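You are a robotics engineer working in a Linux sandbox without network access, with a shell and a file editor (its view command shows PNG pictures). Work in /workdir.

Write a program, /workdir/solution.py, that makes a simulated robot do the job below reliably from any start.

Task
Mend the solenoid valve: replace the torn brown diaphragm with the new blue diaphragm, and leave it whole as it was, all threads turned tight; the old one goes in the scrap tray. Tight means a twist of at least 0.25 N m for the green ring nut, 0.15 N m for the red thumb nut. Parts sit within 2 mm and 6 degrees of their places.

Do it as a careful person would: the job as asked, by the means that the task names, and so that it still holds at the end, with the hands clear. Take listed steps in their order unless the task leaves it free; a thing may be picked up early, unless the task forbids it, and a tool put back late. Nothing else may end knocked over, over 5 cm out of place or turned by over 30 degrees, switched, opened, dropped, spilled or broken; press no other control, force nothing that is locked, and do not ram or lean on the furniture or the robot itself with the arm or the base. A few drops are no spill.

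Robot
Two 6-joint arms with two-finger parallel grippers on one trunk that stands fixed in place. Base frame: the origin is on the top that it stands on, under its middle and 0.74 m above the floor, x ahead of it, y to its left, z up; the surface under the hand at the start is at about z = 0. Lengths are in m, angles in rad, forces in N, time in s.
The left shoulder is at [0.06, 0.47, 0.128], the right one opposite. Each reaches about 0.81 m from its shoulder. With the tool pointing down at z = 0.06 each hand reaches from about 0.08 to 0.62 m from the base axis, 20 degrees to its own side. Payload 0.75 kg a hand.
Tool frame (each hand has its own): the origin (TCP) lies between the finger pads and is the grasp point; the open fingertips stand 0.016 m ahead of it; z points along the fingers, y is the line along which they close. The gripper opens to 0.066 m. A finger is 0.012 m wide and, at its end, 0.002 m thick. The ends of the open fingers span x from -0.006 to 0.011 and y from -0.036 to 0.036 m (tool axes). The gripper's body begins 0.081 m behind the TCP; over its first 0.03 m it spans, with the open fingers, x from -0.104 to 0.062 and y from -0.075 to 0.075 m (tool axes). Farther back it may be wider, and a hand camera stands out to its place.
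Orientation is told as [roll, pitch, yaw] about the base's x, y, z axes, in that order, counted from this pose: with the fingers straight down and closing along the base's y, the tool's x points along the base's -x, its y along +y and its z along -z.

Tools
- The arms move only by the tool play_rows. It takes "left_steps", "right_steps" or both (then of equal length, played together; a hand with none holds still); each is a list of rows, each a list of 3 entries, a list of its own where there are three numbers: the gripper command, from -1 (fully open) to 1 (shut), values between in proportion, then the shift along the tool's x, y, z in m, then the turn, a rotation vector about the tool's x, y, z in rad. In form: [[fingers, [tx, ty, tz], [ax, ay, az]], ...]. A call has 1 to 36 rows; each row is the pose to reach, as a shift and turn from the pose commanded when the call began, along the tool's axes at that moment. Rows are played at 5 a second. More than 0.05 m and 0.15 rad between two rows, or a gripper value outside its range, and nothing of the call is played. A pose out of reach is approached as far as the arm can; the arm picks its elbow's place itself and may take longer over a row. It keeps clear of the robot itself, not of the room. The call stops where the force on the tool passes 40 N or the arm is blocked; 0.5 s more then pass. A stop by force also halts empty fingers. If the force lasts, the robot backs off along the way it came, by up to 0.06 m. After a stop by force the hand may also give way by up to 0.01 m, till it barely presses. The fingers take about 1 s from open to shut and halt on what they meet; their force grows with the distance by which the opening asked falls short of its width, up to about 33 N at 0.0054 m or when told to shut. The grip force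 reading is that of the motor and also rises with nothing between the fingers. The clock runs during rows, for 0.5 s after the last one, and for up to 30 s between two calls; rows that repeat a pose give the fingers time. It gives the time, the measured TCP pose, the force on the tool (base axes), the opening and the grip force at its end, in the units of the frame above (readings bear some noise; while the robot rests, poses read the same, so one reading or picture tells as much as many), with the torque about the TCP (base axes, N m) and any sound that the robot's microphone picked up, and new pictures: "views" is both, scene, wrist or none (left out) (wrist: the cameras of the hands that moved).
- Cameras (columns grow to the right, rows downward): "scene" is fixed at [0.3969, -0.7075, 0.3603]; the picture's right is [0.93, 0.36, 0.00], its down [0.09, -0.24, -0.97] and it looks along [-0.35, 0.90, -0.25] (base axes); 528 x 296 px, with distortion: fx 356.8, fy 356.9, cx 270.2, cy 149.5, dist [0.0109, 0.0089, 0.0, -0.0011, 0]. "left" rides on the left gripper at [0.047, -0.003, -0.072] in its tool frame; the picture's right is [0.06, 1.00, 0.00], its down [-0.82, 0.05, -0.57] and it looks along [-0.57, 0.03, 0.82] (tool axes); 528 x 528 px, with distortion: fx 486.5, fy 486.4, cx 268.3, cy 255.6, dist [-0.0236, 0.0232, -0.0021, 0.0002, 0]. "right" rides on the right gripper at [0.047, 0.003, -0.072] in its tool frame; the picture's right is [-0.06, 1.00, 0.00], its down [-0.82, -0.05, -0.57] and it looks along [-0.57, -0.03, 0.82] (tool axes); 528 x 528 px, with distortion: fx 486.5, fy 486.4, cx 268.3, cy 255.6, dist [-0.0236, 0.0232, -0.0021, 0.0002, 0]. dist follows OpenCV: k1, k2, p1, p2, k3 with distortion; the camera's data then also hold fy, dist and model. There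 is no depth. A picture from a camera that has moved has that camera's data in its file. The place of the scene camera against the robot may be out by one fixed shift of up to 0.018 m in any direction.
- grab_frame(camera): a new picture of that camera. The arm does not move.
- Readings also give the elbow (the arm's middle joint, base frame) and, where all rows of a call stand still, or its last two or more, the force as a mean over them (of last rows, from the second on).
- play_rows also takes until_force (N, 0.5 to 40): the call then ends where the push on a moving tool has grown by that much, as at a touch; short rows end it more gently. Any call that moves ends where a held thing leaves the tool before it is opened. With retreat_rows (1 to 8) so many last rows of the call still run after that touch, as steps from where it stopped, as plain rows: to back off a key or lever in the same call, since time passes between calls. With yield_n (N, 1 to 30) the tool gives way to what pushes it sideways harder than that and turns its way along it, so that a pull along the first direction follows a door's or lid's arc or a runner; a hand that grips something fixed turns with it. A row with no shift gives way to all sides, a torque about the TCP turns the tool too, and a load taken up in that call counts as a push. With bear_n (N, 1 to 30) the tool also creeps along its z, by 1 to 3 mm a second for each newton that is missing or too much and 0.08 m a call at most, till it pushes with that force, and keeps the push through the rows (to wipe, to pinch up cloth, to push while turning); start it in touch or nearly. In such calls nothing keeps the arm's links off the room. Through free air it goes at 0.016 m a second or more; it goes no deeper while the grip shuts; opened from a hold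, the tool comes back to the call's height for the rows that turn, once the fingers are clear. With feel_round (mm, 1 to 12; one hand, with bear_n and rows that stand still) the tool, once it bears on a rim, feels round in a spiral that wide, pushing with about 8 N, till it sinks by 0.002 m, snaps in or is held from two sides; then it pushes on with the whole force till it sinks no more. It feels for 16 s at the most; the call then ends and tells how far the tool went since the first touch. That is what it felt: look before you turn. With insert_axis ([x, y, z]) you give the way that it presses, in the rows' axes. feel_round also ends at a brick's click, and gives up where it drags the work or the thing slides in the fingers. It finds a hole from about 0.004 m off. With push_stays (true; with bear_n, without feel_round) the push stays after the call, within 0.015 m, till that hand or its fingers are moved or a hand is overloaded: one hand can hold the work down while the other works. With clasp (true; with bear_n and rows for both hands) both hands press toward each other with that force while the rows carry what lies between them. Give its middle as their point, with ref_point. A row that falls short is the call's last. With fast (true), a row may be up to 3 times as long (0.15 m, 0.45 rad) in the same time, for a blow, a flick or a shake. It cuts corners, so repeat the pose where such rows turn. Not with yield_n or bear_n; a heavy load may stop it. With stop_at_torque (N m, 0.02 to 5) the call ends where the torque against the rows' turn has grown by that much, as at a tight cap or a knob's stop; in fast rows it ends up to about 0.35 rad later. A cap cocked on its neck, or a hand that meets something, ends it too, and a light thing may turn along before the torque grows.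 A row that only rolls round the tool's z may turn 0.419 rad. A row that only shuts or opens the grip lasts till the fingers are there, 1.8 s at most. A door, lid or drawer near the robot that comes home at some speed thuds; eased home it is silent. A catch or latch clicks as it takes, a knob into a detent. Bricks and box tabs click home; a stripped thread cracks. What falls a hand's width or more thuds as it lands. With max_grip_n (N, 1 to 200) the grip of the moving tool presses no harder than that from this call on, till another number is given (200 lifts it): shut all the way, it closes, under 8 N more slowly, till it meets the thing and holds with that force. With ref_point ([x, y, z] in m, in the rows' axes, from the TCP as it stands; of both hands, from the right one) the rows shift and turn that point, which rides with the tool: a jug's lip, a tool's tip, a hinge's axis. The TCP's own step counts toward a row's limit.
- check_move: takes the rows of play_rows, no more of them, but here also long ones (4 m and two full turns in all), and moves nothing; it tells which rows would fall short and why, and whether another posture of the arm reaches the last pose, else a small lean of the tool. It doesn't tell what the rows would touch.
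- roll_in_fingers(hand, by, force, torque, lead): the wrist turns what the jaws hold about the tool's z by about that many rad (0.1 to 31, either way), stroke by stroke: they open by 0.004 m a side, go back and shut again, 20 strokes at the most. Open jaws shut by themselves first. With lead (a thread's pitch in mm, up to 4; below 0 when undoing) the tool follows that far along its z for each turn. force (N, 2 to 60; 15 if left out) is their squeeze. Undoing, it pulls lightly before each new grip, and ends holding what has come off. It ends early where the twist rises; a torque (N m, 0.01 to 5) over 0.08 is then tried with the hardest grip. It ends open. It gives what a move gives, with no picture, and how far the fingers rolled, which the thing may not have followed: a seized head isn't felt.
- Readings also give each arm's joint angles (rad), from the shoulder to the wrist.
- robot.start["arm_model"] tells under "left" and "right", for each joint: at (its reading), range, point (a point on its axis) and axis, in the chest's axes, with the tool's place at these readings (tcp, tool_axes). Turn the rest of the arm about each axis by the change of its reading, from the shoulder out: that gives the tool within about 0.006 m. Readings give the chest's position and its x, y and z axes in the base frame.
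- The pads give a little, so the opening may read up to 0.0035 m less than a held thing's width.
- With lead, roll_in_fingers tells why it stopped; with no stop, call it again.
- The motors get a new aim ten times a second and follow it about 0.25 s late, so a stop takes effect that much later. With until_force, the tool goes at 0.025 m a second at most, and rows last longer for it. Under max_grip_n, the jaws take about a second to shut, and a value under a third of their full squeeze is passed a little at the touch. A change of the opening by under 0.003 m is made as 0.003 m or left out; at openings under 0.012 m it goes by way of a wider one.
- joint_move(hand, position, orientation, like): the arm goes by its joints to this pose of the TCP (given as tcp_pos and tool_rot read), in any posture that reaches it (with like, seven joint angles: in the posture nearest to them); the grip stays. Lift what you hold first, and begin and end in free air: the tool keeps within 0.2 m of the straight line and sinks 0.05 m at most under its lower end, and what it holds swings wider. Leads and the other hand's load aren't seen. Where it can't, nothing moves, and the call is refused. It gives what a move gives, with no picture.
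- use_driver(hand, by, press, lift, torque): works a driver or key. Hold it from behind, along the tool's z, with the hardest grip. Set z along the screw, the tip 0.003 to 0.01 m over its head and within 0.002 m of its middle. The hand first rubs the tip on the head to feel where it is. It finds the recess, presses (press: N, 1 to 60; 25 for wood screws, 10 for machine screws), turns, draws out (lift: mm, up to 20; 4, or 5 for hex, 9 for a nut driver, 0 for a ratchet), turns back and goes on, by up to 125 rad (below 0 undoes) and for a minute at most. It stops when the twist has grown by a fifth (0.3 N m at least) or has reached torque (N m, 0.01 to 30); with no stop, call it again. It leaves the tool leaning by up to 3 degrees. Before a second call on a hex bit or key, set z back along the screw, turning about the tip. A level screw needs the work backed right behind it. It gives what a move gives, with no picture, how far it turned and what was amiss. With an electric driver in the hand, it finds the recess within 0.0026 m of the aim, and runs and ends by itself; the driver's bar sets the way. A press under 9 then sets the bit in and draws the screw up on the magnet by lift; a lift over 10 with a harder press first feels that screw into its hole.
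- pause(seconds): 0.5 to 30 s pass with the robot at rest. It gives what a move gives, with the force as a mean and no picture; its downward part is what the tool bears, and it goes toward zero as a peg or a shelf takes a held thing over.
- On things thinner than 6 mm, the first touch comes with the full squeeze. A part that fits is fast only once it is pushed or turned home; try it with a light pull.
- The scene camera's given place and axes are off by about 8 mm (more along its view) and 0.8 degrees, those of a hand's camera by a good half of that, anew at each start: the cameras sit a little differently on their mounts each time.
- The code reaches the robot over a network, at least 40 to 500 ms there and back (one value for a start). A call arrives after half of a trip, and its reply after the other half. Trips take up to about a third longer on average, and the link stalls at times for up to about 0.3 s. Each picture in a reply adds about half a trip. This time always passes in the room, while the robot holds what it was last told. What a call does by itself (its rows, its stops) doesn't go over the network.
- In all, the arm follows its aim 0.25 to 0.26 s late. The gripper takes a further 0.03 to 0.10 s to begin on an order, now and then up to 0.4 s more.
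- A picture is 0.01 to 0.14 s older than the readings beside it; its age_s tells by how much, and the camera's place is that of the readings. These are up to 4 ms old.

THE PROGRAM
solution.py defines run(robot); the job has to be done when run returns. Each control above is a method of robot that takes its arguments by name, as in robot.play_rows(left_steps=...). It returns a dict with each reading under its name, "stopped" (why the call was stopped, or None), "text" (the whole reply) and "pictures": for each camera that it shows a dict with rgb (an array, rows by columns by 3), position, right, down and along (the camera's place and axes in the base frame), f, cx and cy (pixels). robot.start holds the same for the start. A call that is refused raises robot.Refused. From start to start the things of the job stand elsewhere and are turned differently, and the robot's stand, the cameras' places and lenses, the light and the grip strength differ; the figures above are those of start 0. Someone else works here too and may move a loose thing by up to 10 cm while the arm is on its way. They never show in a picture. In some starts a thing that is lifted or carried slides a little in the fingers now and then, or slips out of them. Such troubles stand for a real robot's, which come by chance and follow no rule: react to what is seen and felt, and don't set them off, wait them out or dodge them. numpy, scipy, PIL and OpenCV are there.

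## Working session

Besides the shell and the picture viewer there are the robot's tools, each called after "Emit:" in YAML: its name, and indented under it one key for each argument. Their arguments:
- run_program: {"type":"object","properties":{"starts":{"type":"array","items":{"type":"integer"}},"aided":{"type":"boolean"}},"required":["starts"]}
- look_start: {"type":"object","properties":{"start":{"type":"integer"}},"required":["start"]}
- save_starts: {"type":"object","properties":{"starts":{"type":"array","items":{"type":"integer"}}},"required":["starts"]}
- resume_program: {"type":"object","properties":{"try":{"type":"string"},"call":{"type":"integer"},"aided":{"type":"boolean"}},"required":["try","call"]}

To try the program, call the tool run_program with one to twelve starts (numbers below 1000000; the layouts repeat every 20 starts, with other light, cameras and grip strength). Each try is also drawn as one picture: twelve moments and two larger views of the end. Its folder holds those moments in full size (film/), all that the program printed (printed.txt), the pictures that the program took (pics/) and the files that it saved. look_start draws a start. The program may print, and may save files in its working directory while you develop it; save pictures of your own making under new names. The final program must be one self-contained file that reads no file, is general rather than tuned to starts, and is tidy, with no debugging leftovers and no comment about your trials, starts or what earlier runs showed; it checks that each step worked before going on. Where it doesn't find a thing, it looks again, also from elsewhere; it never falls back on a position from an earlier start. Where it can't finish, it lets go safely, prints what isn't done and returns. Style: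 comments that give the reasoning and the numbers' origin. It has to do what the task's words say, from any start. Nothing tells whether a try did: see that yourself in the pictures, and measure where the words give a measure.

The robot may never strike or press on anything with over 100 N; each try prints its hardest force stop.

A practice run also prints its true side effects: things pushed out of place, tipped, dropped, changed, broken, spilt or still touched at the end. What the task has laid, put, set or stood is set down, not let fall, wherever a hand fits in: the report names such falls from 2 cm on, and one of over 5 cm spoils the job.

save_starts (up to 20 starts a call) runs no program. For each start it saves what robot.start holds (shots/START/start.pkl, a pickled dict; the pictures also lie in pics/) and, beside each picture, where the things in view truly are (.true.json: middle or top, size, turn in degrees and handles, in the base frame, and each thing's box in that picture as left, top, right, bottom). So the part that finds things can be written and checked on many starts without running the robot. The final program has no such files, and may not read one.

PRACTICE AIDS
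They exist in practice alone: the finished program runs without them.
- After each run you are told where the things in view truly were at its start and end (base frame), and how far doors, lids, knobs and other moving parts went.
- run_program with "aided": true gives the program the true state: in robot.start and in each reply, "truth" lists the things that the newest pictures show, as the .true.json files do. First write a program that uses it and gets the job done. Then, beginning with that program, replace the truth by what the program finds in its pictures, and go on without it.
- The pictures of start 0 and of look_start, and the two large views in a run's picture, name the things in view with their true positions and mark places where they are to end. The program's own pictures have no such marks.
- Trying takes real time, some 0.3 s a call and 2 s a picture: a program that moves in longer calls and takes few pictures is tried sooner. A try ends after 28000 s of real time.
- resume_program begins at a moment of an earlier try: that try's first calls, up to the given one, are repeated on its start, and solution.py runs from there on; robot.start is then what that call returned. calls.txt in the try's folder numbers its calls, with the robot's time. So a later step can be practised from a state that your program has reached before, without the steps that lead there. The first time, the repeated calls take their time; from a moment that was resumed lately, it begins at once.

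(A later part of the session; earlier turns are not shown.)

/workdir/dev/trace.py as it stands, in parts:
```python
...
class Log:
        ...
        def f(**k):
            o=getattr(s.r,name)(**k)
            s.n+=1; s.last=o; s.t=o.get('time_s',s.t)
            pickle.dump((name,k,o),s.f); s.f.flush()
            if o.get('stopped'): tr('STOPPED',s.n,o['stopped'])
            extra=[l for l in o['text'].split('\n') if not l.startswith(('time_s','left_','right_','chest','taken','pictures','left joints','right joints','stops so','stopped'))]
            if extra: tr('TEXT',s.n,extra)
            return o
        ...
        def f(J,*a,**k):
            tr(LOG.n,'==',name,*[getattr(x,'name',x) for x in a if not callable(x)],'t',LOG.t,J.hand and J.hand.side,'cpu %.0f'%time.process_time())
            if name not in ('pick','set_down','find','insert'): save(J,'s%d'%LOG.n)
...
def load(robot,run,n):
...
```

Emit:
run_program:
  starts: [70537,170]
  aided: true

```text
start 70537: the program ran to its end; ended at 1148 s after 600 calls; force stops 0; side effects: none; picture: runs/073_start70537/film.png
truly, at the start (base frame, m): new blue diaphragm middle [0.156, 0.188, 0.013], turned -114.0 degrees; grey valve bonnet middle [0.25, 0.1, 0.097], turned -90.0 degrees; solenoid coil middle [0.25, 0.091, 0.11], turned -90.0 degrees; green ring nut middle [0.25, 0.1, 0.065], turned -90.0 degrees; red thumb nut middle [0.25, 0.1, 0.13], turned -90.0 degrees; scrap tray top [0.238, -0.171, 0.004], turned -76.0 degrees; scrap tray middle [0.238, -0.171, 0.018], turned -76.0 degrees; leaflet middle [0.498, 0.13, 0.133], turned -80.0 degrees
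truly, at the end (base frame, m): grey valve bonnet middle [0.25, 0.101, 0.097], turned -90.0 degrees; solenoid coil middle [0.25, 0.091, 0.11], turned -90.0 degrees; green ring nut middle [0.25, 0.1, 0.065], turned 40.0 degrees; red thumb nut middle [0.25, 0.101, 0.13], turned -91.0 degrees; torn brown diaphragm middle [0.239, -0.168, 0.017], turned -90.0 degrees; scrap tray top [0.239, -0.17, 0.004], turned -76.0 degrees; scrap tray middle [0.239, -0.17, 0.018], turned -76.0 degrees; leaflet middle [0.498, 0.13, 0.133], turned -80.0 degrees

start 170: the program ran to its end; ended at 844 s after 563 calls; force stops 0; side effects: none; picture: runs/073_start170/film.png
truly, at the start (base frame, m): new blue diaphragm middle [0.131, 0.183, 0.013], turned 63.0 degrees; grey valve bonnet middle [0.3, 0.05, 0.097], turned -90.0 degrees; solenoid coil middle [0.3, 0.041, 0.11], turned -90.0 degrees; green ring nut middle [0.3, 0.05, 0.065], turned -90.0 degrees; red thumb nut middle [0.3, 0.05, 0.13], turned -90.0 degrees; scrap tray top [0.393, -0.192, 0.004], turned -121.0 degrees; scrap tray middle [0.393, -0.192, 0.018], turned -121.0 degrees; leaflet middle [0.615, 0.166, 0.133], turned -102.0 degrees
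truly, at the end (base frame, m): grey valve bonnet middle [0.3, 0.05, 0.097], turned -90.0 degrees; solenoid coil middle [0.3, 0.04, 0.11], turned -90.0 degrees; green ring nut middle [0.3, 0.05, 0.065], turned 42.0 degrees; red thumb nut middle [0.3, 0.05, 0.13], turned -91.0 degrees; torn brown diaphragm middle [0.393, -0.191, 0.017], turned -52.0 degrees; scrap tray top [0.393, -0.191, 0.004], turned -121.0 degrees; scrap tray middle [0.393, -0.191, 0.018], turned -121.0 degrees
```

```bash
cd /workdir && cat src/*.py > solution.py && for d in runs/073*; do echo $d; grep -E "INJECT|PRINT|STOPPED|END|REJ|Traceback" $d/trace.txt | cut -c1-170 | head -40; done
```

```text
runs/073_start170
INJECT
29   cal left REJ #7 0.10/263 [1.7 0.9 1.2] [-0.  -0.2  0.3] valve [312.3  47.3]
31   cal left REJ #8 0.06/303 [ 1.7 -5.2  1.6] [-0.8 -0.4  0.4] valve [312.3  47.3]
PRINT Trouble: the ring nut was not where it should be
INJECT
393   cal left REJ #119 0.07/291 [ 2.4 -1.5  0.5] [-0.2 -0.4 -0. ] valve [313.1  48.6]
395   cal left REJ #120 0.09/243 [2.3 0.1 1.1] [ 0.1 -0.5 -0.2] valve [313.1  48.6]
PRINT Trouble: the ring nut was not where it should be
STOPPED 524 stopped in row 19 (left hand): the torque grew by the amount asked; the commanded pose is now the measured one
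PRINT The green ring nut took 0.47 N m (0.25 N m are asked for).
PRINT The red thumb nut took 0.27 N m (0.15 N m are asked for).
PRINT The valve is mended.
END 563 844.1 cpu 62
runs/073_start70537
INJECT
29   cal left REJ #7 0.09/288 [-0.4  2.1 -0. ] [ 0.2 -0.  -0. ] valve [268.6  99.1]
31   cal left REJ #8 0.06/318 [10.  -0.6  3.6] [-0.4 -1.8  0.9] valve [268.6  99.1]
PRINT Trouble: the ring nut was not where it should be
INJECT
433   cal left REJ #124 0.06/305 [1.4 0.4 0. ] [ 0.1 -0.2  0.1] valve [267.7  99.7]
435   cal left REJ #125 0.08/295 [1.5 2.5 0.3] [ 0.3 -0.2  0.1] valve [267.7  99.7]
PRINT Trouble: the ring nut was not where it should be
STOPPED 562 stopped in row 19 (left hand): the torque grew by the amount asked; the commanded pose is now the measured one
PRINT The green ring nut took 0.44 N m (0.25 N m are asked for).
PRINT The red thumb nut took 0.28 N m (0.15 N m are asked for).
PRINT The valve is mended.
END 600 1147.7 cpu 78
```

Emit:
run_program:
  starts: [301200,302301,303402,304503,305604,306705,307806,308907,310008,311109]

```text
start 301200: the program ran to its end; ended at 740 s after 493 calls; force stops 0; side effects: none; picture: runs/074_start301200/film.png
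truly, at the start (base frame, m): new blue diaphragm middle [0.134, -0.232, 0.013], turned -95.0 degrees; grey valve bonnet middle [0.15, 0.0, 0.097], turned 90.0 degrees; solenoid coil middle [0.15, 0.009, 0.11], turned 90.0 degrees; green ring nut middle [0.15, 0.0, 0.065], turned 90.0 degrees; red thumb nut middle [0.15, 0.0, 0.13], turned 90.0 degrees; scrap tray top [0.112, 0.259, 0.004], turned 74.0 degrees; scrap tray middle [0.112, 0.259, 0.018], turned 74.0 degrees
truly, at the end (base frame, m): grey valve bonnet middle [0.15, 0.0, 0.097], turned 89.0 degrees; solenoid coil middle [0.15, 0.009, 0.11], turned 89.0 degrees; green ring nut middle [0.15, 0.0, 0.065], turned -130.0 degrees; red thumb nut middle [0.15, 0.0, 0.13], turned 88.0 degrees; torn brown diaphragm middle [0.112, 0.26, 0.017], turned 90.0 degrees; scrap tray top [0.112, 0.259, 0.004], turned 74.0 degrees; scrap tray middle [0.112, 0.259, 0.018], turned 74.0 degrees
The green ring nut took 0.49 N m (0.25 N m are asked for).
The red thumb nut took 0.29 N m (0.15 N m are asked for).
The valve is mended.

start 302301: the program ran to its end; ended at 829 s after 499 calls; force stops 0; side effects: none; picture: runs/074_start302301/film.png
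truly, at the start (base frame, m): new blue diaphragm middle [0.289, 0.274, 0.013], turned 39.0 degrees; grey valve bonnet middle [0.25, 0.0, 0.097], turned -90.0 degrees; solenoid coil middle [0.25, -0.009, 0.11], turned -90.0 degrees; green ring nut middle [0.25, 0.0, 0.065], turned -90.0 degrees; red thumb nut middle [0.25, 0.0, 0.13], turned -90.0 degrees; scrap tray top [0.139, -0.252, 0.004], turned -56.0 degrees; leaflet middle [0.513, -0.024, 0.133], turned -110.0 degrees; scrap tray middle [0.139, -0.252, 0.018], turned -56.0 degrees
truly, at the end (base frame, m): grey valve bonnet middle [0.25, -0.001, 0.097], turned -90.0 degrees; solenoid coil middle [0.25, -0.01, 0.11], turned -90.0 degrees; green ring nut middle [0.25, 0.0, 0.065], turned 50.0 degrees; red thumb nut middle [0.25, -0.001, 0.13], turned -91.0 degrees; torn brown diaphragm middle [0.139, -0.251, 0.017], turned -90.0 degrees; scrap tray top [0.139, -0.251, 0.004], turned -56.0 degrees; scrap tray middle [0.139, -0.251, 0.018], turned -56.0 degrees
The green ring nut took 0.49 N m (0.25 N m are asked for).
The red thumb nut took 0.28 N m (0.15 N m are asked for).
The valve is mended.

start 303402: the program ran to its end; ended at 897 s after 520 calls; force stops 0; side effects: none; picture: runs/074_start303402/film.png
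truly, at the start (base frame, m): new blue diaphragm middle [0.324, 0.136, 0.013], turned -22.0 degrees; grey valve bonnet middle [0.2, 0.05, 0.097], turned -90.0 degrees; solenoid coil middle [0.2, 0.041, 0.11], turned -90.0 degrees; green ring nut middle [0.2, 0.05, 0.065], turned -90.0 degrees; red thumb nut middle [0.2, 0.05, 0.13], turned -90.0 degrees; scrap tray top [0.25, -0.178, 0.004], turned -71.0 degrees; scrap tray middle [0.25, -0.178, 0.018], turned -71.0 degrees; leaflet middle [0.532, -0.066, 0.133], turned -104.0 degrees
truly, at the end (base frame, m): grey valve bonnet middle [0.199, 0.05, 0.097], turned -90.0 degrees; solenoid coil middle [0.199, 0.041, 0.11], turned -90.0 degrees; green ring nut middle [0.2, 0.05, 0.065], turned 36.0 degrees; red thumb nut middle [0.199, 0.05, 0.13], turned -91.0 degrees; torn brown diaphragm middle [0.25, -0.174, 0.017], turned -90.0 degrees; scrap tray middle [0.25, -0.178, 0.018], turned -71.0 degrees
The green ring nut took 0.49 N m (0.25 N m are asked for).
The red thumb nut took 0.29 N m (0.15 N m are asked for).
The valve is mended.

start 304503: the program ran to its end; ended at 726 s after 499 calls; force stops 0; side effects: none; picture: runs/074_start304503/film.png
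truly, at the start (base frame, m): new blue diaphragm middle [0.185, 0.276, 0.013], turned -102.0 degrees; grey valve bonnet middle [0.2, 0.05, 0.097], turned -90.0 degrees; solenoid coil middle [0.2, 0.041, 0.11], turned -90.0 degrees; green ring nut middle [0.2, 0.05, 0.065], turned -90.0 degrees; red thumb nut middle [0.2, 0.05, 0.13], turned -90.0 degrees; leaflet middle [0.457, 0.063, 0.133], turned -80.0 degrees; scrap tray middle [0.198, -0.231, 0.018], turned -113.0 degrees; silicone grease tub middle [0.605, -0.39, 0.03], turned -75.0 degrees
truly, at the end (base frame, m): grey valve bonnet middle [0.2, 0.05, 0.097], turned -90.0 degrees; solenoid coil middle [0.2, 0.041, 0.11], turned -90.0 degrees; green ring nut middle [0.2, 0.05, 0.065], turned 55.0 degrees; red thumb nut middle [0.2, 0.05, 0.13], turned -90.0 degrees; torn brown diaphragm middle [0.199, -0.23, 0.017], turned -90.0 degrees; scrap tray top [0.198, -0.231, 0.004], turned -113.0 degrees; scrap tray middle [0.198, -0.231, 0.018], turned -113.0 degrees
The green ring nut took 0.46 N m (0.25 N m are asked for).
The red thumb nut took 0.30 N m (0.15 N m are asked for).
The valve is mended.

start 305604: the program ran to its end; ended at 1062 s after 583 calls; force stops 0; side effects: none; picture: runs/074_start305604/film.png
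truly, at the start (base frame, m): new blue diaphragm middle [0.137, 0.047, 0.013], turned -46.0 degrees; grey valve bonnet middle [0.3, 0.15, 0.097], turned -90.0 degrees; solenoid coil middle [0.3, 0.141, 0.11], turned -90.0 degrees; green ring nut middle [0.3, 0.15, 0.065], turned -90.0 degrees; red thumb nut middle [0.3, 0.15, 0.13], turned -90.0 degrees; leaflet middle [0.621, 0.097, 0.133], turned -96.0 degrees
truly, at the end (base frame, m): grey valve bonnet middle [0.301, 0.15, 0.097], turned -91.0 degrees; solenoid coil middle [0.301, 0.141, 0.11], turned -91.0 degrees; green ring nut middle [0.3, 0.15, 0.065], turned 0.0 degrees; red thumb nut middle [0.301, 0.15, 0.13], turned -94.0 degrees; torn brown diaphragm middle [0.335, -0.098, 0.017], turned -90.0 degrees; scrap tray middle [0.335, -0.101, 0.018], turned -58.0 degrees
Trouble: the valve head slipped out of the fingers
The green ring nut took 0.45 N m (0.25 N m are asked for).
The red thumb nut took 0.29 N m (0.15 N m are asked for).
The valve is mended.

start 306705: the program ran to its end; ended at 729 s after 477 calls; force stops 0; side effects: none; picture: runs/074_start306705/film.png
truly, at the start (base frame, m): new blue diaphragm middle [0.14, 0.049, 0.013], turned -165.0 degrees; grey valve bonnet middle [0.3, 0.15, 0.097], turned -90.0 degrees; solenoid coil middle [0.3, 0.141, 0.11], turned -90.0 degrees; green ring nut middle [0.3, 0.15, 0.065], turned -90.0 degrees; red thumb nut middle [0.3, 0.15, 0.13], turned -90.0 degrees; scrap tray top [0.241, -0.085, 0.004], turned -75.0 degrees; leaflet middle [0.487, 0.041, 0.133], turned -91.0 degrees; scrap tray middle [0.241, -0.085, 0.018], turned -75.0 degrees
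truly, at the end (base frame, m): grey valve bonnet middle [0.3, 0.15, 0.097], turned -90.0 degrees; solenoid coil middle [0.3, 0.141, 0.11], turned -90.0 degrees; green ring nut middle [0.3, 0.15, 0.065], turned 52.0 degrees; red thumb nut middle [0.3, 0.15, 0.13], turned -91.0 degrees; torn brown diaphragm middle [0.243, -0.086, 0.017], turned -68.0 degrees; scrap tray top [0.241, -0.085, 0.004], turned -75.0 degrees; scrap tray middle [0.241, -0.085, 0.018], turned -75.0 degrees
The green ring nut took 0.46 N m (0.25 N m are asked for).
The red thumb nut took 0.29 N m (0.15 N m are asked for).
The valve is mended.

start 307806: the program ran to its end; ended at 890 s after 461 calls; force stops 0; side effects: none; picture: runs/074_start307806/film.png
truly, at the start (base frame, m): new blue diaphragm middle [0.231, -0.167, 0.013], turned 92.0 degrees; grey valve bonnet middle [0.1, 0.0, 0.097], turned 90.0 degrees; solenoid coil middle [0.1, 0.009, 0.11], turned 90.0 degrees; green ring nut middle [0.1, 0.0, 0.065], turned 90.0 degrees; red thumb nut middle [0.1, 0.0, 0.13], turned 90.0 degrees; scrap tray middle [0.092, 0.25, 0.018], turned 106.0 degrees
truly, at the end (base frame, m): grey valve bonnet middle [0.1, 0.0, 0.097], turned 90.0 degrees; solenoid coil middle [0.1, 0.01, 0.11], turned 90.0 degrees; green ring nut middle [0.1, 0.0, 0.065], turned -130.0 degrees; red thumb nut middle [0.1, 0.0, 0.13], turned 90.0 degrees; torn brown diaphragm middle [0.09, 0.25, 0.017], turned 45.0 degrees; scrap tray top [0.092, 0.25, 0.004], turned 106.0 degrees; scrap tray middle [0.092, 0.25, 0.018], turned 106.0 degrees
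The green ring nut took 0.45 N m (0.25 N m are asked for).
The red thumb nut took 0.31 N m (0.15 N m are asked for).
The valve is mended.

start 308907: the program ran to its end; ended at 982 s after 574 calls; force stops 0; side effects: none; picture: runs/074_start308907/film.png
truly, at the start (base frame, m): new blue diaphragm middle [0.246, 0.247, 0.013], turned -46.0 degrees; grey valve bonnet middle [0.2, -0.05, 0.097], turned -90.0 degrees; solenoid coil middle [0.2, -0.059, 0.11], turned -90.0 degrees; green ring nut middle [0.2, -0.05, 0.065], turned -90.0 degrees; red thumb nut middle [0.2, -0.05, 0.13], turned -90.0 degrees; leaflet middle [0.475, 0.085, 0.133], turned -107.0 degrees; scrap tray middle [0.274, -0.266, 0.018], turned -128.0 degrees
truly, at the end (base frame, m): new blue diaphragm middle [0.2, -0.05, 0.071], turned -46.0 degrees; white backing plate middle [0.199, -0.051, 0.067], turned -90.0 degrees; valve spring middle [0.201, -0.05, 0.083], turned -94.0 degrees; grey valve bonnet middle [0.2, -0.049, 0.097], turned -90.0 degrees; solenoid coil middle [0.2, -0.058, 0.11], turned -90.0 degrees; green ring nut middle [0.2, -0.05, 0.065], turned 60.0 degrees; red thumb nut middle [0.2, -0.049, 0.13], turned -92.0 degrees; torn brown diaphragm middle [0.274, -0.266, 0.017], turned -90.0 degrees; scrap tray top [0.274, -0.266, 0.004], turned -128.0 degrees; scrap tray middle [0.274, -0.266, 0.018], turned -128.0 degrees
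Trouble: the new blue diaphragm does not sit right
The green ring nut took 0.50 N m (0.25 N m are asked for).
The red thumb nut took 0.27 N m (0.15 N m are asked for).
The valve is mended.

start 310008: the program ran to its end; ended at 773 s after 491 calls; force stops 0; side effects: none; picture: runs/074_start310008/film.png
truly, at the start (base frame, m): new blue diaphragm middle [0.075, 0.18, 0.013], turned 34.0 degrees; grey valve bonnet middle [0.3, 0.05, 0.097], turned -90.0 degrees; solenoid coil middle [0.3, 0.041, 0.11], turned -90.0 degrees; green ring nut middle [0.3, 0.05, 0.065], turned -90.0 degrees; red thumb nut middle [0.3, 0.05, 0.13], turned -90.0 degrees; scrap tray top [0.303, -0.174, 0.004], turned -80.0 degrees; scrap tray middle [0.303, -0.174, 0.018], turned -80.0 degrees; leaflet middle [0.661, -0.05, 0.133], turned -93.0 degrees
truly, at the end (base frame, m): grey valve bonnet middle [0.3, 0.05, 0.097], turned -90.0 degrees; solenoid coil middle [0.3, 0.041, 0.11], turned -90.0 degrees; green ring nut middle [0.3, 0.05, 0.065], turned 50.0 degrees; red thumb nut middle [0.3, 0.05, 0.13], turned -91.0 degrees; torn brown diaphragm middle [0.303, -0.172, 0.017], turned -67.0 degrees; scrap tray middle [0.303, -0.174, 0.018], turned -80.0 degrees
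The green ring nut took 0.45 N m (0.25 N m are asked for).
The red thumb nut took 0.33 N m (0.15 N m are asked for).
The valve is mended.

start 311109: the program ran to its end; ended at 857 s after 476 calls; force stops 0; side effects: none; picture: runs/074_start311109/film.png
truly, at the start (base frame, m): new blue diaphragm middle [0.109, -0.155, 0.013], turned -118.0 degrees; grey valve bonnet middle [0.15, 0.1, 0.097], turned 90.0 degrees; solenoid coil middle [0.15, 0.109, 0.11], turned 90.0 degrees; green ring nut middle [0.15, 0.1, 0.065], turned 90.0 degrees; red thumb nut middle [0.15, 0.1, 0.13], turned 90.0 degrees; scrap tray top [0.015, 0.251, 0.004], turned 91.0 degrees
truly, at the end (base frame, m): grey valve bonnet middle [0.15, 0.1, 0.097], turned 89.0 degrees; solenoid coil middle [0.15, 0.109, 0.11], turned 89.0 degrees; green ring nut middle [0.15, 0.1, 0.065], turned -123.0 degrees; red thumb nut middle [0.15, 0.1, 0.13], turned 89.0 degrees; torn brown diaphragm middle [0.014, 0.25, 0.017], turned 98.0 degrees; scrap tray top [0.015, 0.251, 0.004], turned 91.0 degrees; scrap tray middle [0.015, 0.251, 0.018], turned 91.0 degrees
The green ring nut took 0.45 N m (0.25 N m are asked for).
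The red thumb nut took 0.33 N m (0.15 N m are asked for).
The valve is mended.
```

```bash
cd /workdir && cat dev/seatpics.py | head -40; python3 dev/seatpics.py 074
```

```text
import glob,json,sys,numpy as np,cv2
cols=[]
for d in sorted(glob.glob('/workdir/runs/%s*'%sys.argv[1])):
    fs=sorted(glob.glob(d+'/pics/*.json'),key=lambda f:int(f.split('/')[-1].split('_')[0]))
    fs=[f for f in fs if 'scene' not in f and 'true' not in f]
    J=[json.load(open(f)) for f in fs]
    low=[i for i,j in enumerate(J) if j['along'][2]>-0.68]
    firsts=[i for i in low if i-1 not in low]
    # the spring's check is the third picture after the run of close ones that follows the plate's
    n=[int(f.split('/')[-1].split('_')[0]) for f in fs]
    a,b=firsts[-3],firsts[-2]
    pairs=[i for i in range(a+3,b-1) if n[i+1]-n[i]<=3 and np.dot(J[i]['right'],J[i+1]['right'])<0.8 and J[i]['position'][2]>0.17 and abs(J[i]['position'][2]-J[i+1]['position'][2])<0.02]
    pick=[firsts[-4],firsts[-3],pairs[-1] if pairs else a,firsts[-1]]
    ims=[]
    for k,i in enumerate(pick):
        im=cv2.imread(fs[i][:-4]+'png'); h=(95,95,105,190)[k]; cy=(262,262,140,262)[k]
        ims.append(cv2.resize(im[cy-h:cy+h,268-h:268+h][::-1,::-1],(150,150),interpolation=cv2.INTER_AREA))
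    col=np.vstack(ims); cv2.putText(col,d.split('start')[1],(2,14),0,0.5,(0,255,255)); cols.append(col)
cv2.imwrite('/workdir/tmp/seat_%s.png'%sys.argv[1],np.hstack(cols))
```

View /workdir/tmp/seat_074.png

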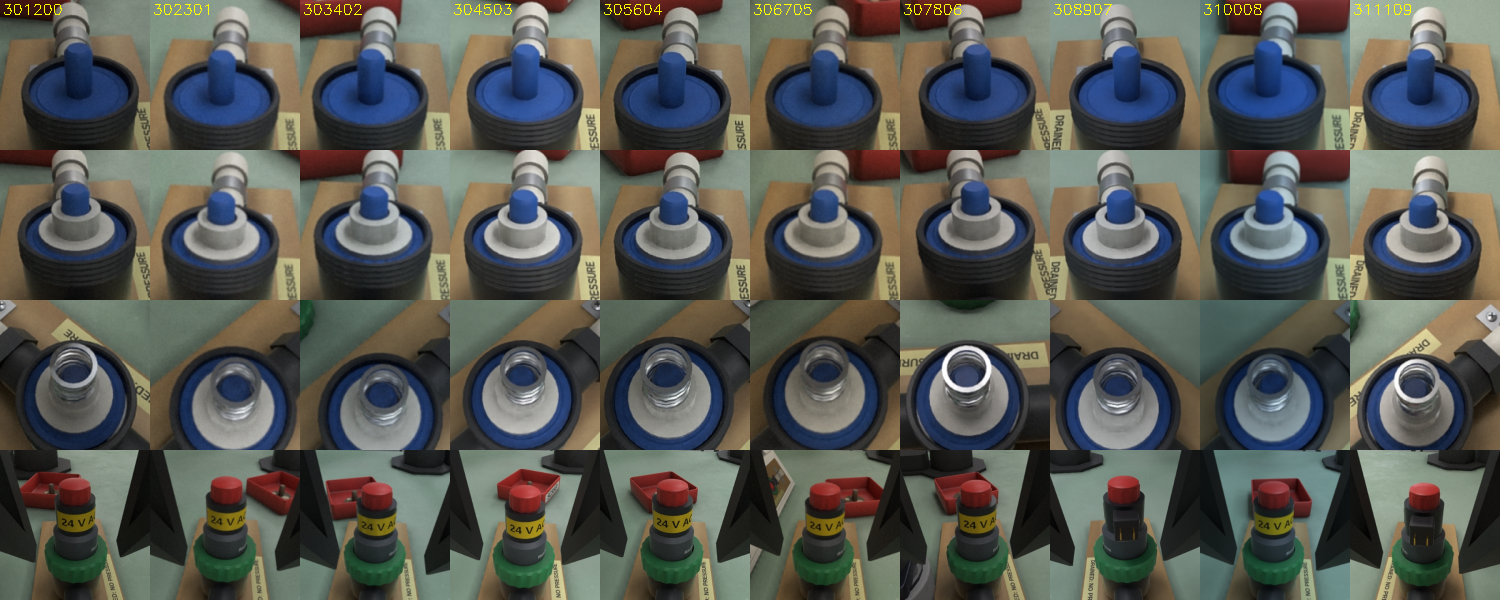

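```bash
cd /workdir && python3 - <<'E'
import glob,json,numpy as np,cv2
d='runs/074_start308907'
fs=sorted([f for f in glob.glob(d+'/pics/*.json') if 'scene' not in f and 'true' not in f],key=lambda f:int(f.split('/')[-1].split('_')[0]))
J=[json.load(open(f)) for f in fs]
low=[i for i,j in enumerate(J) if j['along'][2]>-0.68]
i0=low[0]
ims=[cv2.putText(cv2.resize(cv2.imread(f[:-4]+'png')[::-1,::-1],(300,300),interpolation=cv2.INTER_AREA),f.split('/')[-1][:-5],(2,14),0,.5,(0,255,255)) for f in fs[i0-2:i0+8]]
cv2.imwrite('tmp/a.png',np.vstack([np.hstack(ims[:5]),np.hstack(ims[5:])]))
E
```

```text
(no output)
```

View /workdir/tmp/a.png

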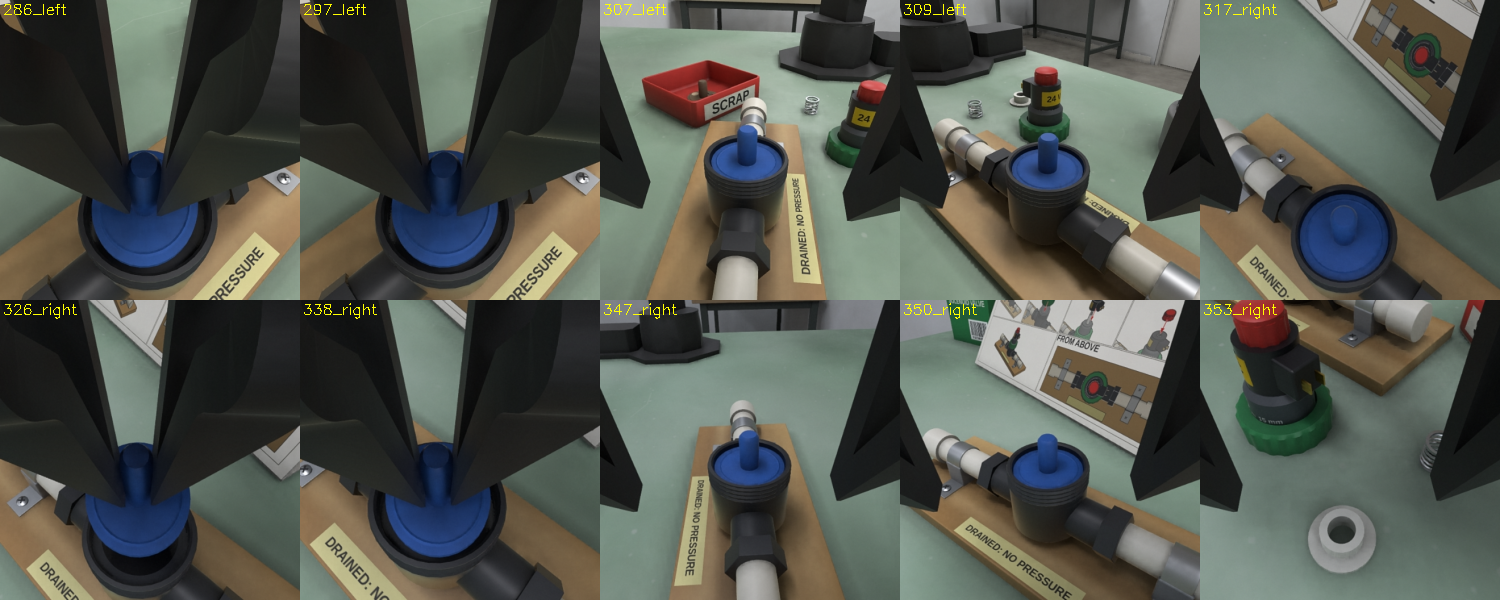

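View /workdir/runs/074_start305604/film.png

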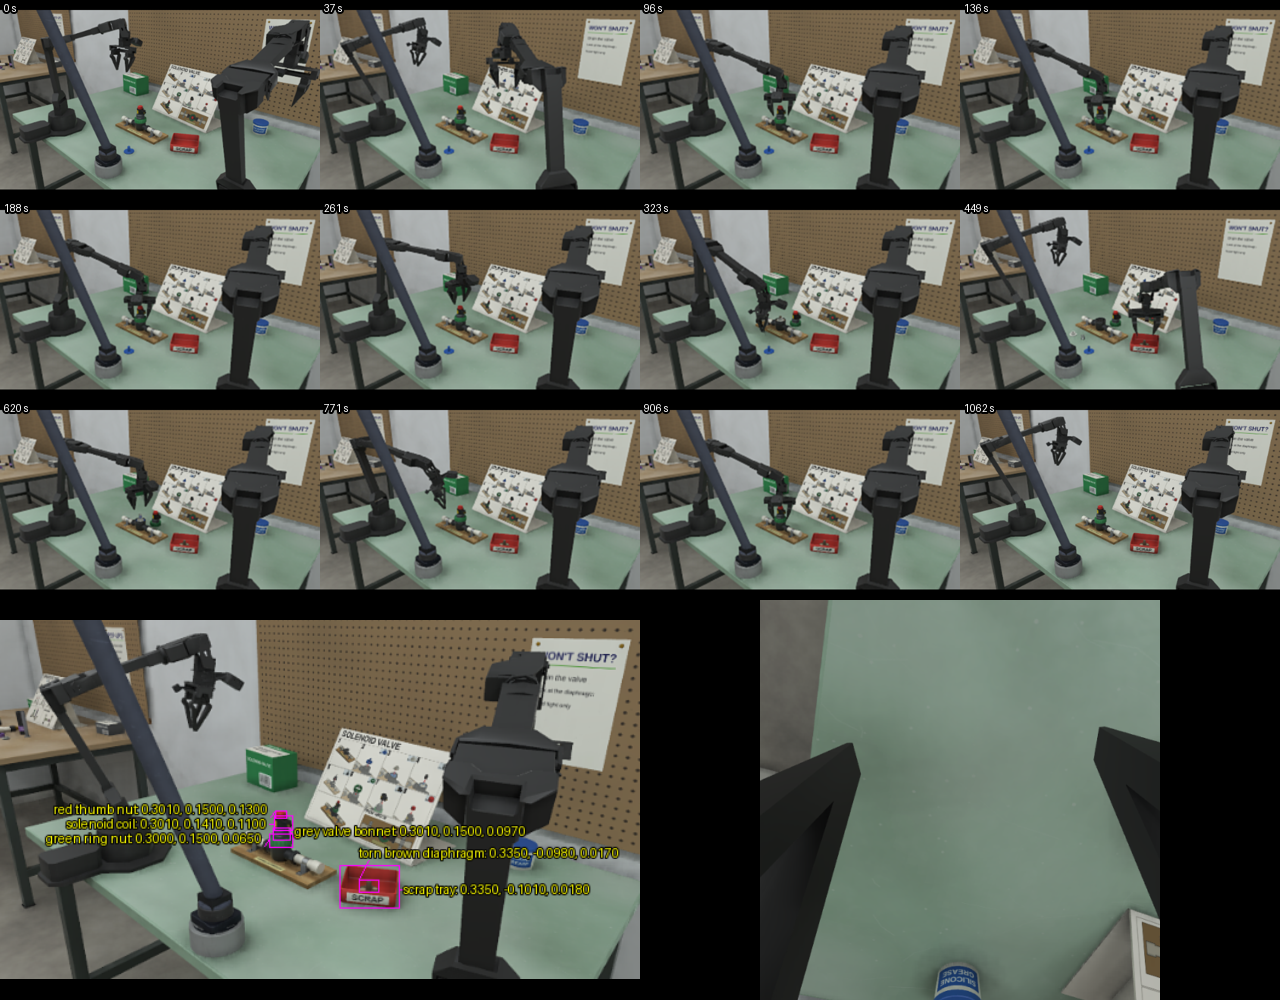

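Emit:
run_program:
  starts: [412210,413311,414412,415513,416614,417715,418816,419917,421018,422119]

```text
start 412210: the program ran to its end; ended at 1015 s after 537 calls; force stops 0; side effects: none; picture: runs/075_start412210/film.png
truly, at the start (base frame, m): new blue diaphragm middle [0.131, 0.183, 0.013], turned 63.0 degrees; grey valve bonnet middle [0.3, 0.05, 0.097], turned -90.0 degrees; solenoid coil middle [0.3, 0.041, 0.11], turned -90.0 degrees; green ring nut middle [0.3, 0.05, 0.065], turned -90.0 degrees; red thumb nut middle [0.3, 0.05, 0.13], turned -90.0 degrees; scrap tray top [0.392, -0.192, 0.004], turned -121.0 degrees; scrap tray middle [0.392, -0.192, 0.018], turned -121.0 degrees; leaflet middle [0.615, 0.165, 0.133], turned -102.0 degrees
truly, at the end (base frame, m): grey valve bonnet middle [0.301, 0.05, 0.097], turned -90.0 degrees; solenoid coil middle [0.301, 0.04, 0.11], turned -90.0 degrees; green ring nut middle [0.3, 0.05, 0.065], turned 48.0 degrees; red thumb nut middle [0.301, 0.05, 0.13], turned -91.0 degrees; torn brown diaphragm middle [0.392, -0.19, 0.017], turned -70.0 degrees; scrap tray top [0.393, -0.192, 0.004], turned -121.0 degrees; scrap tray middle [0.393, -0.192, 0.018], turned -121.0 degrees
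Trouble: the fingers missed the spring
The green ring nut took 0.45 N m (0.25 N m are asked for).
The red thumb nut took 0.27 N m (0.15 N m are asked for).
The valve is mended.

start 413311: the program ran to its end; ended at 705 s after 464 calls; force stops 0; side effects: none; picture: runs/075_start413311/film.png
truly, at the start (base frame, m): new blue diaphragm middle [0.259, 0.254, 0.013], turned 42.0 degrees; grey valve bonnet middle [0.15, 0.0, 0.097], turned -90.0 degrees; solenoid coil middle [0.15, -0.009, 0.11], turned -90.0 degrees; green ring nut middle [0.15, 0.0, 0.065], turned -90.0 degrees; red thumb nut middle [0.15, 0.0, 0.13], turned -90.0 degrees; leaflet middle [0.502, 0.001, 0.133], turned -77.0 degrees; scrap tray middle [0.108, -0.244, 0.018], turned -59.0 degrees
truly, at the end (base frame, m): grey valve bonnet middle [0.15, 0.0, 0.097], turned -90.0 degrees; solenoid coil middle [0.15, -0.01, 0.11], turned -90.0 degrees; green ring nut middle [0.15, 0.0, 0.065], turned -22.0 degrees; red thumb nut middle [0.15, 0.0, 0.13], turned -91.0 degrees; torn brown diaphragm middle [0.107, -0.244, 0.017], turned -65.0 degrees; scrap tray middle [0.108, -0.244, 0.018], turned -59.0 degrees; silicone grease tub middle [0.555, -0.44, 0.03], turned -75.0 degrees
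The green ring nut took 0.44 N m (0.25 N m are asked for).
The red thumb nut took 0.30 N m (0.15 N m are asked for).
The valve is mended.

start 414412: the program ran to its end; ended at 744 s after 487 calls; force stops 0; side effects: none; picture: runs/075_start414412/film.png
truly, at the start (base frame, m): new blue diaphragm middle [0.114, 0.223, 0.013], turned -132.0 degrees; grey valve bonnet middle [0.25, 0.0, 0.097], turned -90.0 degrees; solenoid coil middle [0.25, -0.009, 0.11], turned -90.0 degrees; green ring nut middle [0.25, 0.0, 0.065], turned -90.0 degrees; red thumb nut middle [0.25, 0.0, 0.13], turned -90.0 degrees; leaflet middle [0.581, -0.11, 0.133], turned -105.0 degrees; scrap tray middle [0.222, -0.262, 0.018], turned -60.0 degrees
truly, at the end (base frame, m): grey valve bonnet middle [0.25, 0.0, 0.097], turned -90.0 degrees; solenoid coil middle [0.25, -0.01, 0.11], turned -90.0 degrees; green ring nut middle [0.25, 0.0, 0.065], turned 37.0 degrees; red thumb nut middle [0.25, 0.0, 0.13], turned -91.0 degrees; torn brown diaphragm middle [0.223, -0.26, 0.017], turned -90.0 degrees; scrap tray top [0.223, -0.261, 0.004], turned -60.0 degrees; scrap tray middle [0.223, -0.261, 0.018], turned -60.0 degrees
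The green ring nut took 0.46 N m (0.25 N m are asked for).
The red thumb nut took 0.32 N m (0.15 N m are asked for).
The valve is mended.

start 415513: the program ran to its end; ended at 771 s after 485 calls; force stops 0; side effects: none; picture: runs/075_start415513/film.png
truly, at the start (base frame, m): new blue diaphragm middle [0.137, 0.185, 0.013], turned -6.0 degrees; grey valve bonnet middle [0.3, 0.15, 0.097], turned -90.0 degrees; solenoid coil middle [0.3, 0.141, 0.11], turned -90.0 degrees; green ring nut middle [0.3, 0.15, 0.065], turned -90.0 degrees; red thumb nut middle [0.3, 0.15, 0.13], turned -90.0 degrees; scrap tray top [0.228, -0.108, 0.004], turned -81.0 degrees; leaflet middle [0.517, 0.281, 0.133], turned -99.0 degrees
truly, at the end (base frame, m): grey valve bonnet middle [0.3, 0.15, 0.097], turned -91.0 degrees; solenoid coil middle [0.3, 0.141, 0.11], turned -91.0 degrees; green ring nut middle [0.3, 0.15, 0.065], turned 51.0 degrees; red thumb nut middle [0.3, 0.15, 0.13], turned -91.0 degrees; torn brown diaphragm middle [0.229, -0.108, 0.017], turned -67.0 degrees; scrap tray top [0.228, -0.108, 0.004], turned -81.0 degrees; leaflet middle [0.517, 0.281, 0.133], turned -99.0 degrees; scrap tray middle [0.228, -0.108, 0.018], turned -81.0 degrees
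The green ring nut took 0.45 N m (0.25 N m are asked for).
The red thumb nut took 0.29 N m (0.15 N m are asked for).
The valve is mended.

start 416614: the program ran to its end; ended at 771 s after 486 calls; force stops 0; side effects: none; picture: runs/075_start416614/film.png
truly, at the start (base frame, m): new blue diaphragm middle [0.126, 0.172, 0.013], turned -66.0 degrees; grey valve bonnet middle [0.3, 0.05, 0.097], turned -90.0 degrees; solenoid coil middle [0.3, 0.041, 0.11], turned -90.0 degrees; green ring nut middle [0.3, 0.05, 0.065], turned -90.0 degrees; red thumb nut middle [0.3, 0.05, 0.13], turned -90.0 degrees; scrap tray top [0.305, -0.177, 0.004], turned -90.0 degrees; scrap tray middle [0.305, -0.177, 0.018], turned -90.0 degrees
truly, at the end (base frame, m): grey valve bonnet middle [0.299, 0.05, 0.097], turned -90.0 degrees; solenoid coil middle [0.299, 0.041, 0.11], turned -90.0 degrees; green ring nut middle [0.3, 0.05, 0.065], turned 54.0 degrees; red thumb nut middle [0.299, 0.05, 0.13], turned -91.0 degrees; torn brown diaphragm middle [0.305, -0.173, 0.017], turned -179.0 degrees; scrap tray top [0.306, -0.177, 0.004], turned -90.0 degrees; scrap tray middle [0.306, -0.177, 0.018], turned -90.0 degrees
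The green ring nut took 0.45 N m (0.25 N m are asked for).
The red thumb nut took 0.27 N m (0.15 N m are asked for).
The valve is mended.

start 417715: the program ran to its end; ended at 768 s after 483 calls; force stops 0; side effects: none; picture: runs/075_start417715/film.png
truly, at the start (base frame, m): new blue diaphragm middle [0.321, -0.021, 0.013], turned 176.0 degrees; grey valve bonnet middle [0.15, 0.0, 0.097], turned 90.0 degrees; solenoid coil middle [0.15, 0.009, 0.11], turned 90.0 degrees; green ring nut middle [0.15, 0.0, 0.065], turned 90.0 degrees; red thumb nut middle [0.15, 0.0, 0.13], turned 90.0 degrees; scrap tray middle [0.134, 0.251, 0.018], turned 78.0 degrees
truly, at the end (base frame, m): grey valve bonnet middle [0.15, 0.0, 0.097], turned 89.0 degrees; solenoid coil middle [0.15, 0.009, 0.11], turned 89.0 degrees; green ring nut middle [0.15, 0.0, 0.065], turned -146.0 degrees; red thumb nut middle [0.15, 0.0, 0.13], turned 89.0 degrees; torn brown diaphragm middle [0.136, 0.25, 0.017], turned 67.0 degrees; scrap tray top [0.135, 0.25, 0.004], turned 78.0 degrees; scrap tray middle [0.135, 0.25, 0.018], turned 78.0 degrees
The green ring nut took 0.52 N m (0.25 N m are asked for).
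The red thumb nut took 0.31 N m (0.15 N m are asked for).
The valve is mended.

start 418816: the program ran to its end; ended at 854 s after 486 calls; force stops 0; side effects: none; picture: runs/075_start418816/film.png
truly, at the start (base frame, m): new blue diaphragm middle [0.196, -0.224, 0.013], turned 38.0 degrees; grey valve bonnet middle [0.15, 0.0, 0.097], turned 90.0 degrees; solenoid coil middle [0.15, 0.009, 0.11], turned 90.0 degrees; green ring nut middle [0.15, 0.0, 0.065], turned 90.0 degrees; red thumb nut middle [0.15, 0.0, 0.13], turned 90.0 degrees; scrap tray middle [0.09, 0.229, 0.018], turned 118.0 degrees
truly, at the end (base frame, m): grey valve bonnet middle [0.15, 0.0, 0.097], turned 89.0 degrees; solenoid coil middle [0.15, 0.009, 0.11], turned 89.0 degrees; green ring nut middle [0.15, 0.0, 0.065], turned -143.0 degrees; red thumb nut middle [0.15, 0.0, 0.13], turned 89.0 degrees; torn brown diaphragm middle [0.09, 0.231, 0.017], turned 67.0 degrees; scrap tray top [0.09, 0.229, 0.004], turned 118.0 degrees; scrap tray middle [0.09, 0.229, 0.018], turned 118.0 degrees
The green ring nut took 0.46 N m (0.25 N m are asked for).
The red thumb nut took 0.28 N m (0.15 N m are asked for).
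The valve is mended.

start 419917: the program ran to its end; ended at 851 s after 482 calls; force stops 0; side effects: none; picture: runs/075_start419917/film.png
truly, at the start (base frame, m): new blue diaphragm middle [0.156, 0.188, 0.013], turned -114.0 degrees; grey valve bonnet middle [0.25, 0.1, 0.097], turned -90.0 degrees; solenoid coil middle [0.25, 0.091, 0.11], turned -90.0 degrees; green ring nut middle [0.25, 0.1, 0.065], turned -90.0 degrees; red thumb nut middle [0.25, 0.1, 0.13], turned -90.0 degrees; scrap tray middle [0.238, -0.171, 0.018], turned -76.0 degrees; leaflet middle [0.498, 0.13, 0.133], turned -80.0 degrees
truly, at the end (base frame, m): grey valve bonnet middle [0.25, 0.1, 0.097], turned -90.0 degrees; solenoid coil middle [0.25, 0.09, 0.11], turned -90.0 degrees; green ring nut middle [0.25, 0.1, 0.065], turned 57.0 degrees; red thumb nut middle [0.25, 0.1, 0.13], turned -91.0 degrees; torn brown diaphragm middle [0.239, -0.169, 0.017], turned -90.0 degrees; scrap tray middle [0.238, -0.171, 0.018], turned -76.0 degrees; leaflet middle [0.498, 0.13, 0.133], turned -80.0 degrees
The green ring nut took 0.44 N m (0.25 N m are asked for).
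The red thumb nut took 0.28 N m (0.15 N m are asked for).
The valve is mended.

start 421018: the program ran to its end; ended at 823 s after 509 calls; force stops 0; side effects: none; picture: runs/075_start421018/film.png
truly, at the start (base frame, m): new blue diaphragm middle [0.154, 0.166, 0.013], turned 133.0 degrees; grey valve bonnet middle [0.3, 0.05, 0.097], turned -90.0 degrees; solenoid coil middle [0.3, 0.041, 0.11], turned -90.0 degrees; green ring nut middle [0.3, 0.05, 0.065], turned -90.0 degrees; red thumb nut middle [0.3, 0.05, 0.13], turned -90.0 degrees; scrap tray top [0.236, -0.166, 0.004], turned -111.0 degrees; scrap tray middle [0.236, -0.166, 0.018], turned -111.0 degrees; leaflet middle [0.673, -0.084, 0.133], turned -84.0 degrees
truly, at the end (base frame, m): grey valve bonnet middle [0.3, 0.051, 0.097], turned -90.0 degrees; solenoid coil middle [0.3, 0.041, 0.11], turned -90.0 degrees; green ring nut middle [0.3, 0.05, 0.065], turned 51.0 degrees; red thumb nut middle [0.3, 0.051, 0.13], turned -91.0 degrees; torn brown diaphragm middle [0.236, -0.166, 0.017], turned -66.0 degrees; scrap tray top [0.236, -0.166, 0.004], turned -111.0 degrees; scrap tray middle [0.236, -0.166, 0.018], turned -111.0 degrees
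The green ring nut took 0.47 N m (0.25 N m are asked for).
The red thumb nut took 0.32 N m (0.15 N m are asked for).
The valve is mended.

start 422119: the program ran to its end; ended at 852 s after 554 calls; force stops 0; side effects: none; picture: runs/075_start422119/film.png
truly, at the start (base frame, m): new blue diaphragm middle [0.198, 0.253, 0.013], turned 81.0 degrees; grey valve bonnet middle [0.25, 0.0, 0.097], turned -90.0 degrees; solenoid coil middle [0.25, -0.009, 0.11], turned -90.0 degrees; green ring nut middle [0.25, 0.0, 0.065], turned -90.0 degrees; red thumb nut middle [0.25, 0.0, 0.13], turned -90.0 degrees; scrap tray top [0.137, -0.237, 0.004], turned -82.0 degrees; leaflet middle [0.524, 0.022, 0.133], turned -103.0 degrees; scrap tray middle [0.137, -0.237, 0.018], turned -82.0 degrees
truly, at the end (base frame, m): grey valve bonnet middle [0.25, 0.0, 0.097], turned -90.0 degrees; solenoid coil middle [0.251, -0.01, 0.11], turned -90.0 degrees; green ring nut middle [0.25, 0.0, 0.065], turned -37.0 degrees; red thumb nut middle [0.25, 0.0, 0.13], turned -90.0 degrees; torn brown diaphragm middle [0.141, -0.232, 0.017], turned -96.0 degrees; scrap tray top [0.137, -0.237, 0.004], turned -82.0 degrees; scrap tray middle [0.137, -0.237, 0.018], turned -82.0 degrees
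Trouble: the valve head slipped out of the fingers
Trouble: the spring had moved
Trouble: the white backing plate had moved
The green ring nut took 0.53 N m (0.25 N m are asked for).
The red thumb nut took 0.27 N m (0.15 N m are asked for).
The valve is mended.
```

```bash
cd /workdir && python3 dev/seatpics.py 075; cat src/*.py | cmp - solution.py && cp solution.py tmp/solution_v8.py && rm -rf tmp/src_v8 && cp -r src tmp/src_v8; wc -l solution.py; awk 'length>120' solution.py | wc -l; grep -nE "open\(|pickle|truth|imwrite|imread|np\.load|trial run|start [0-9]" solution.py; grep -h -i "hardest\|force stop" runs/07[45]*/printed.txt | sort | uniq -c
```

```text
1841 solution.py
0
```

View /workdir/tmp/seat_075.png

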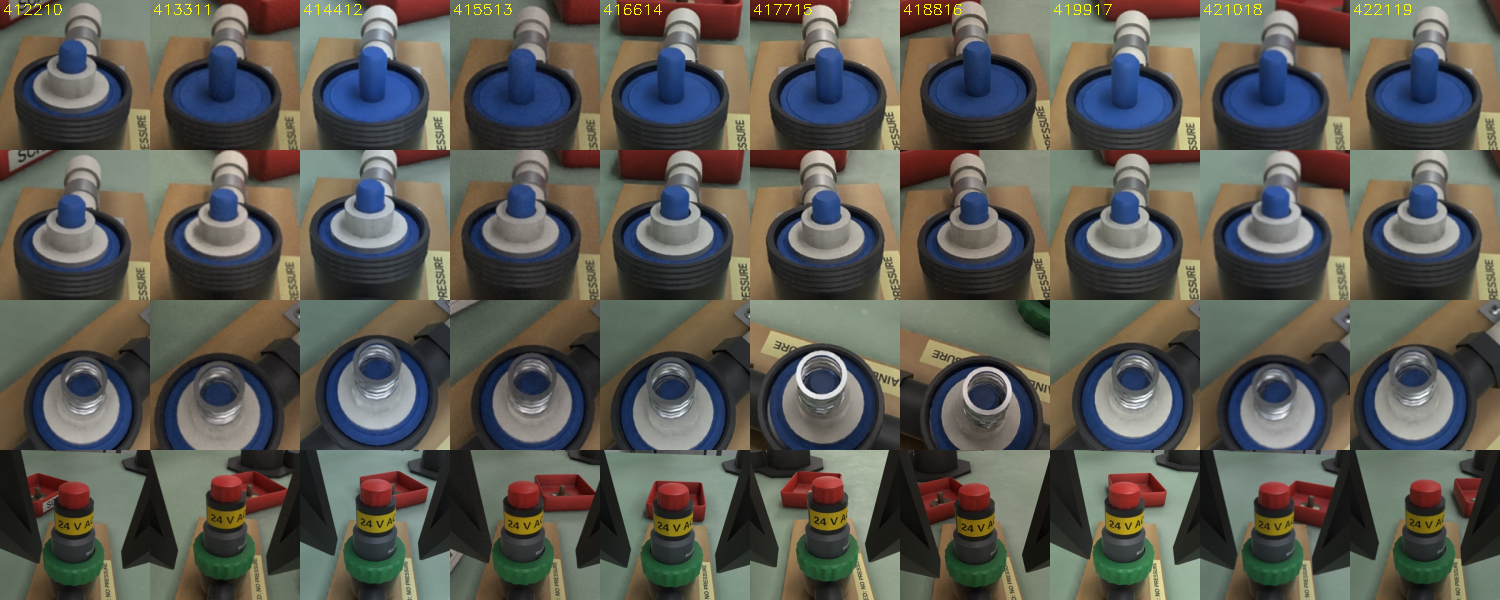

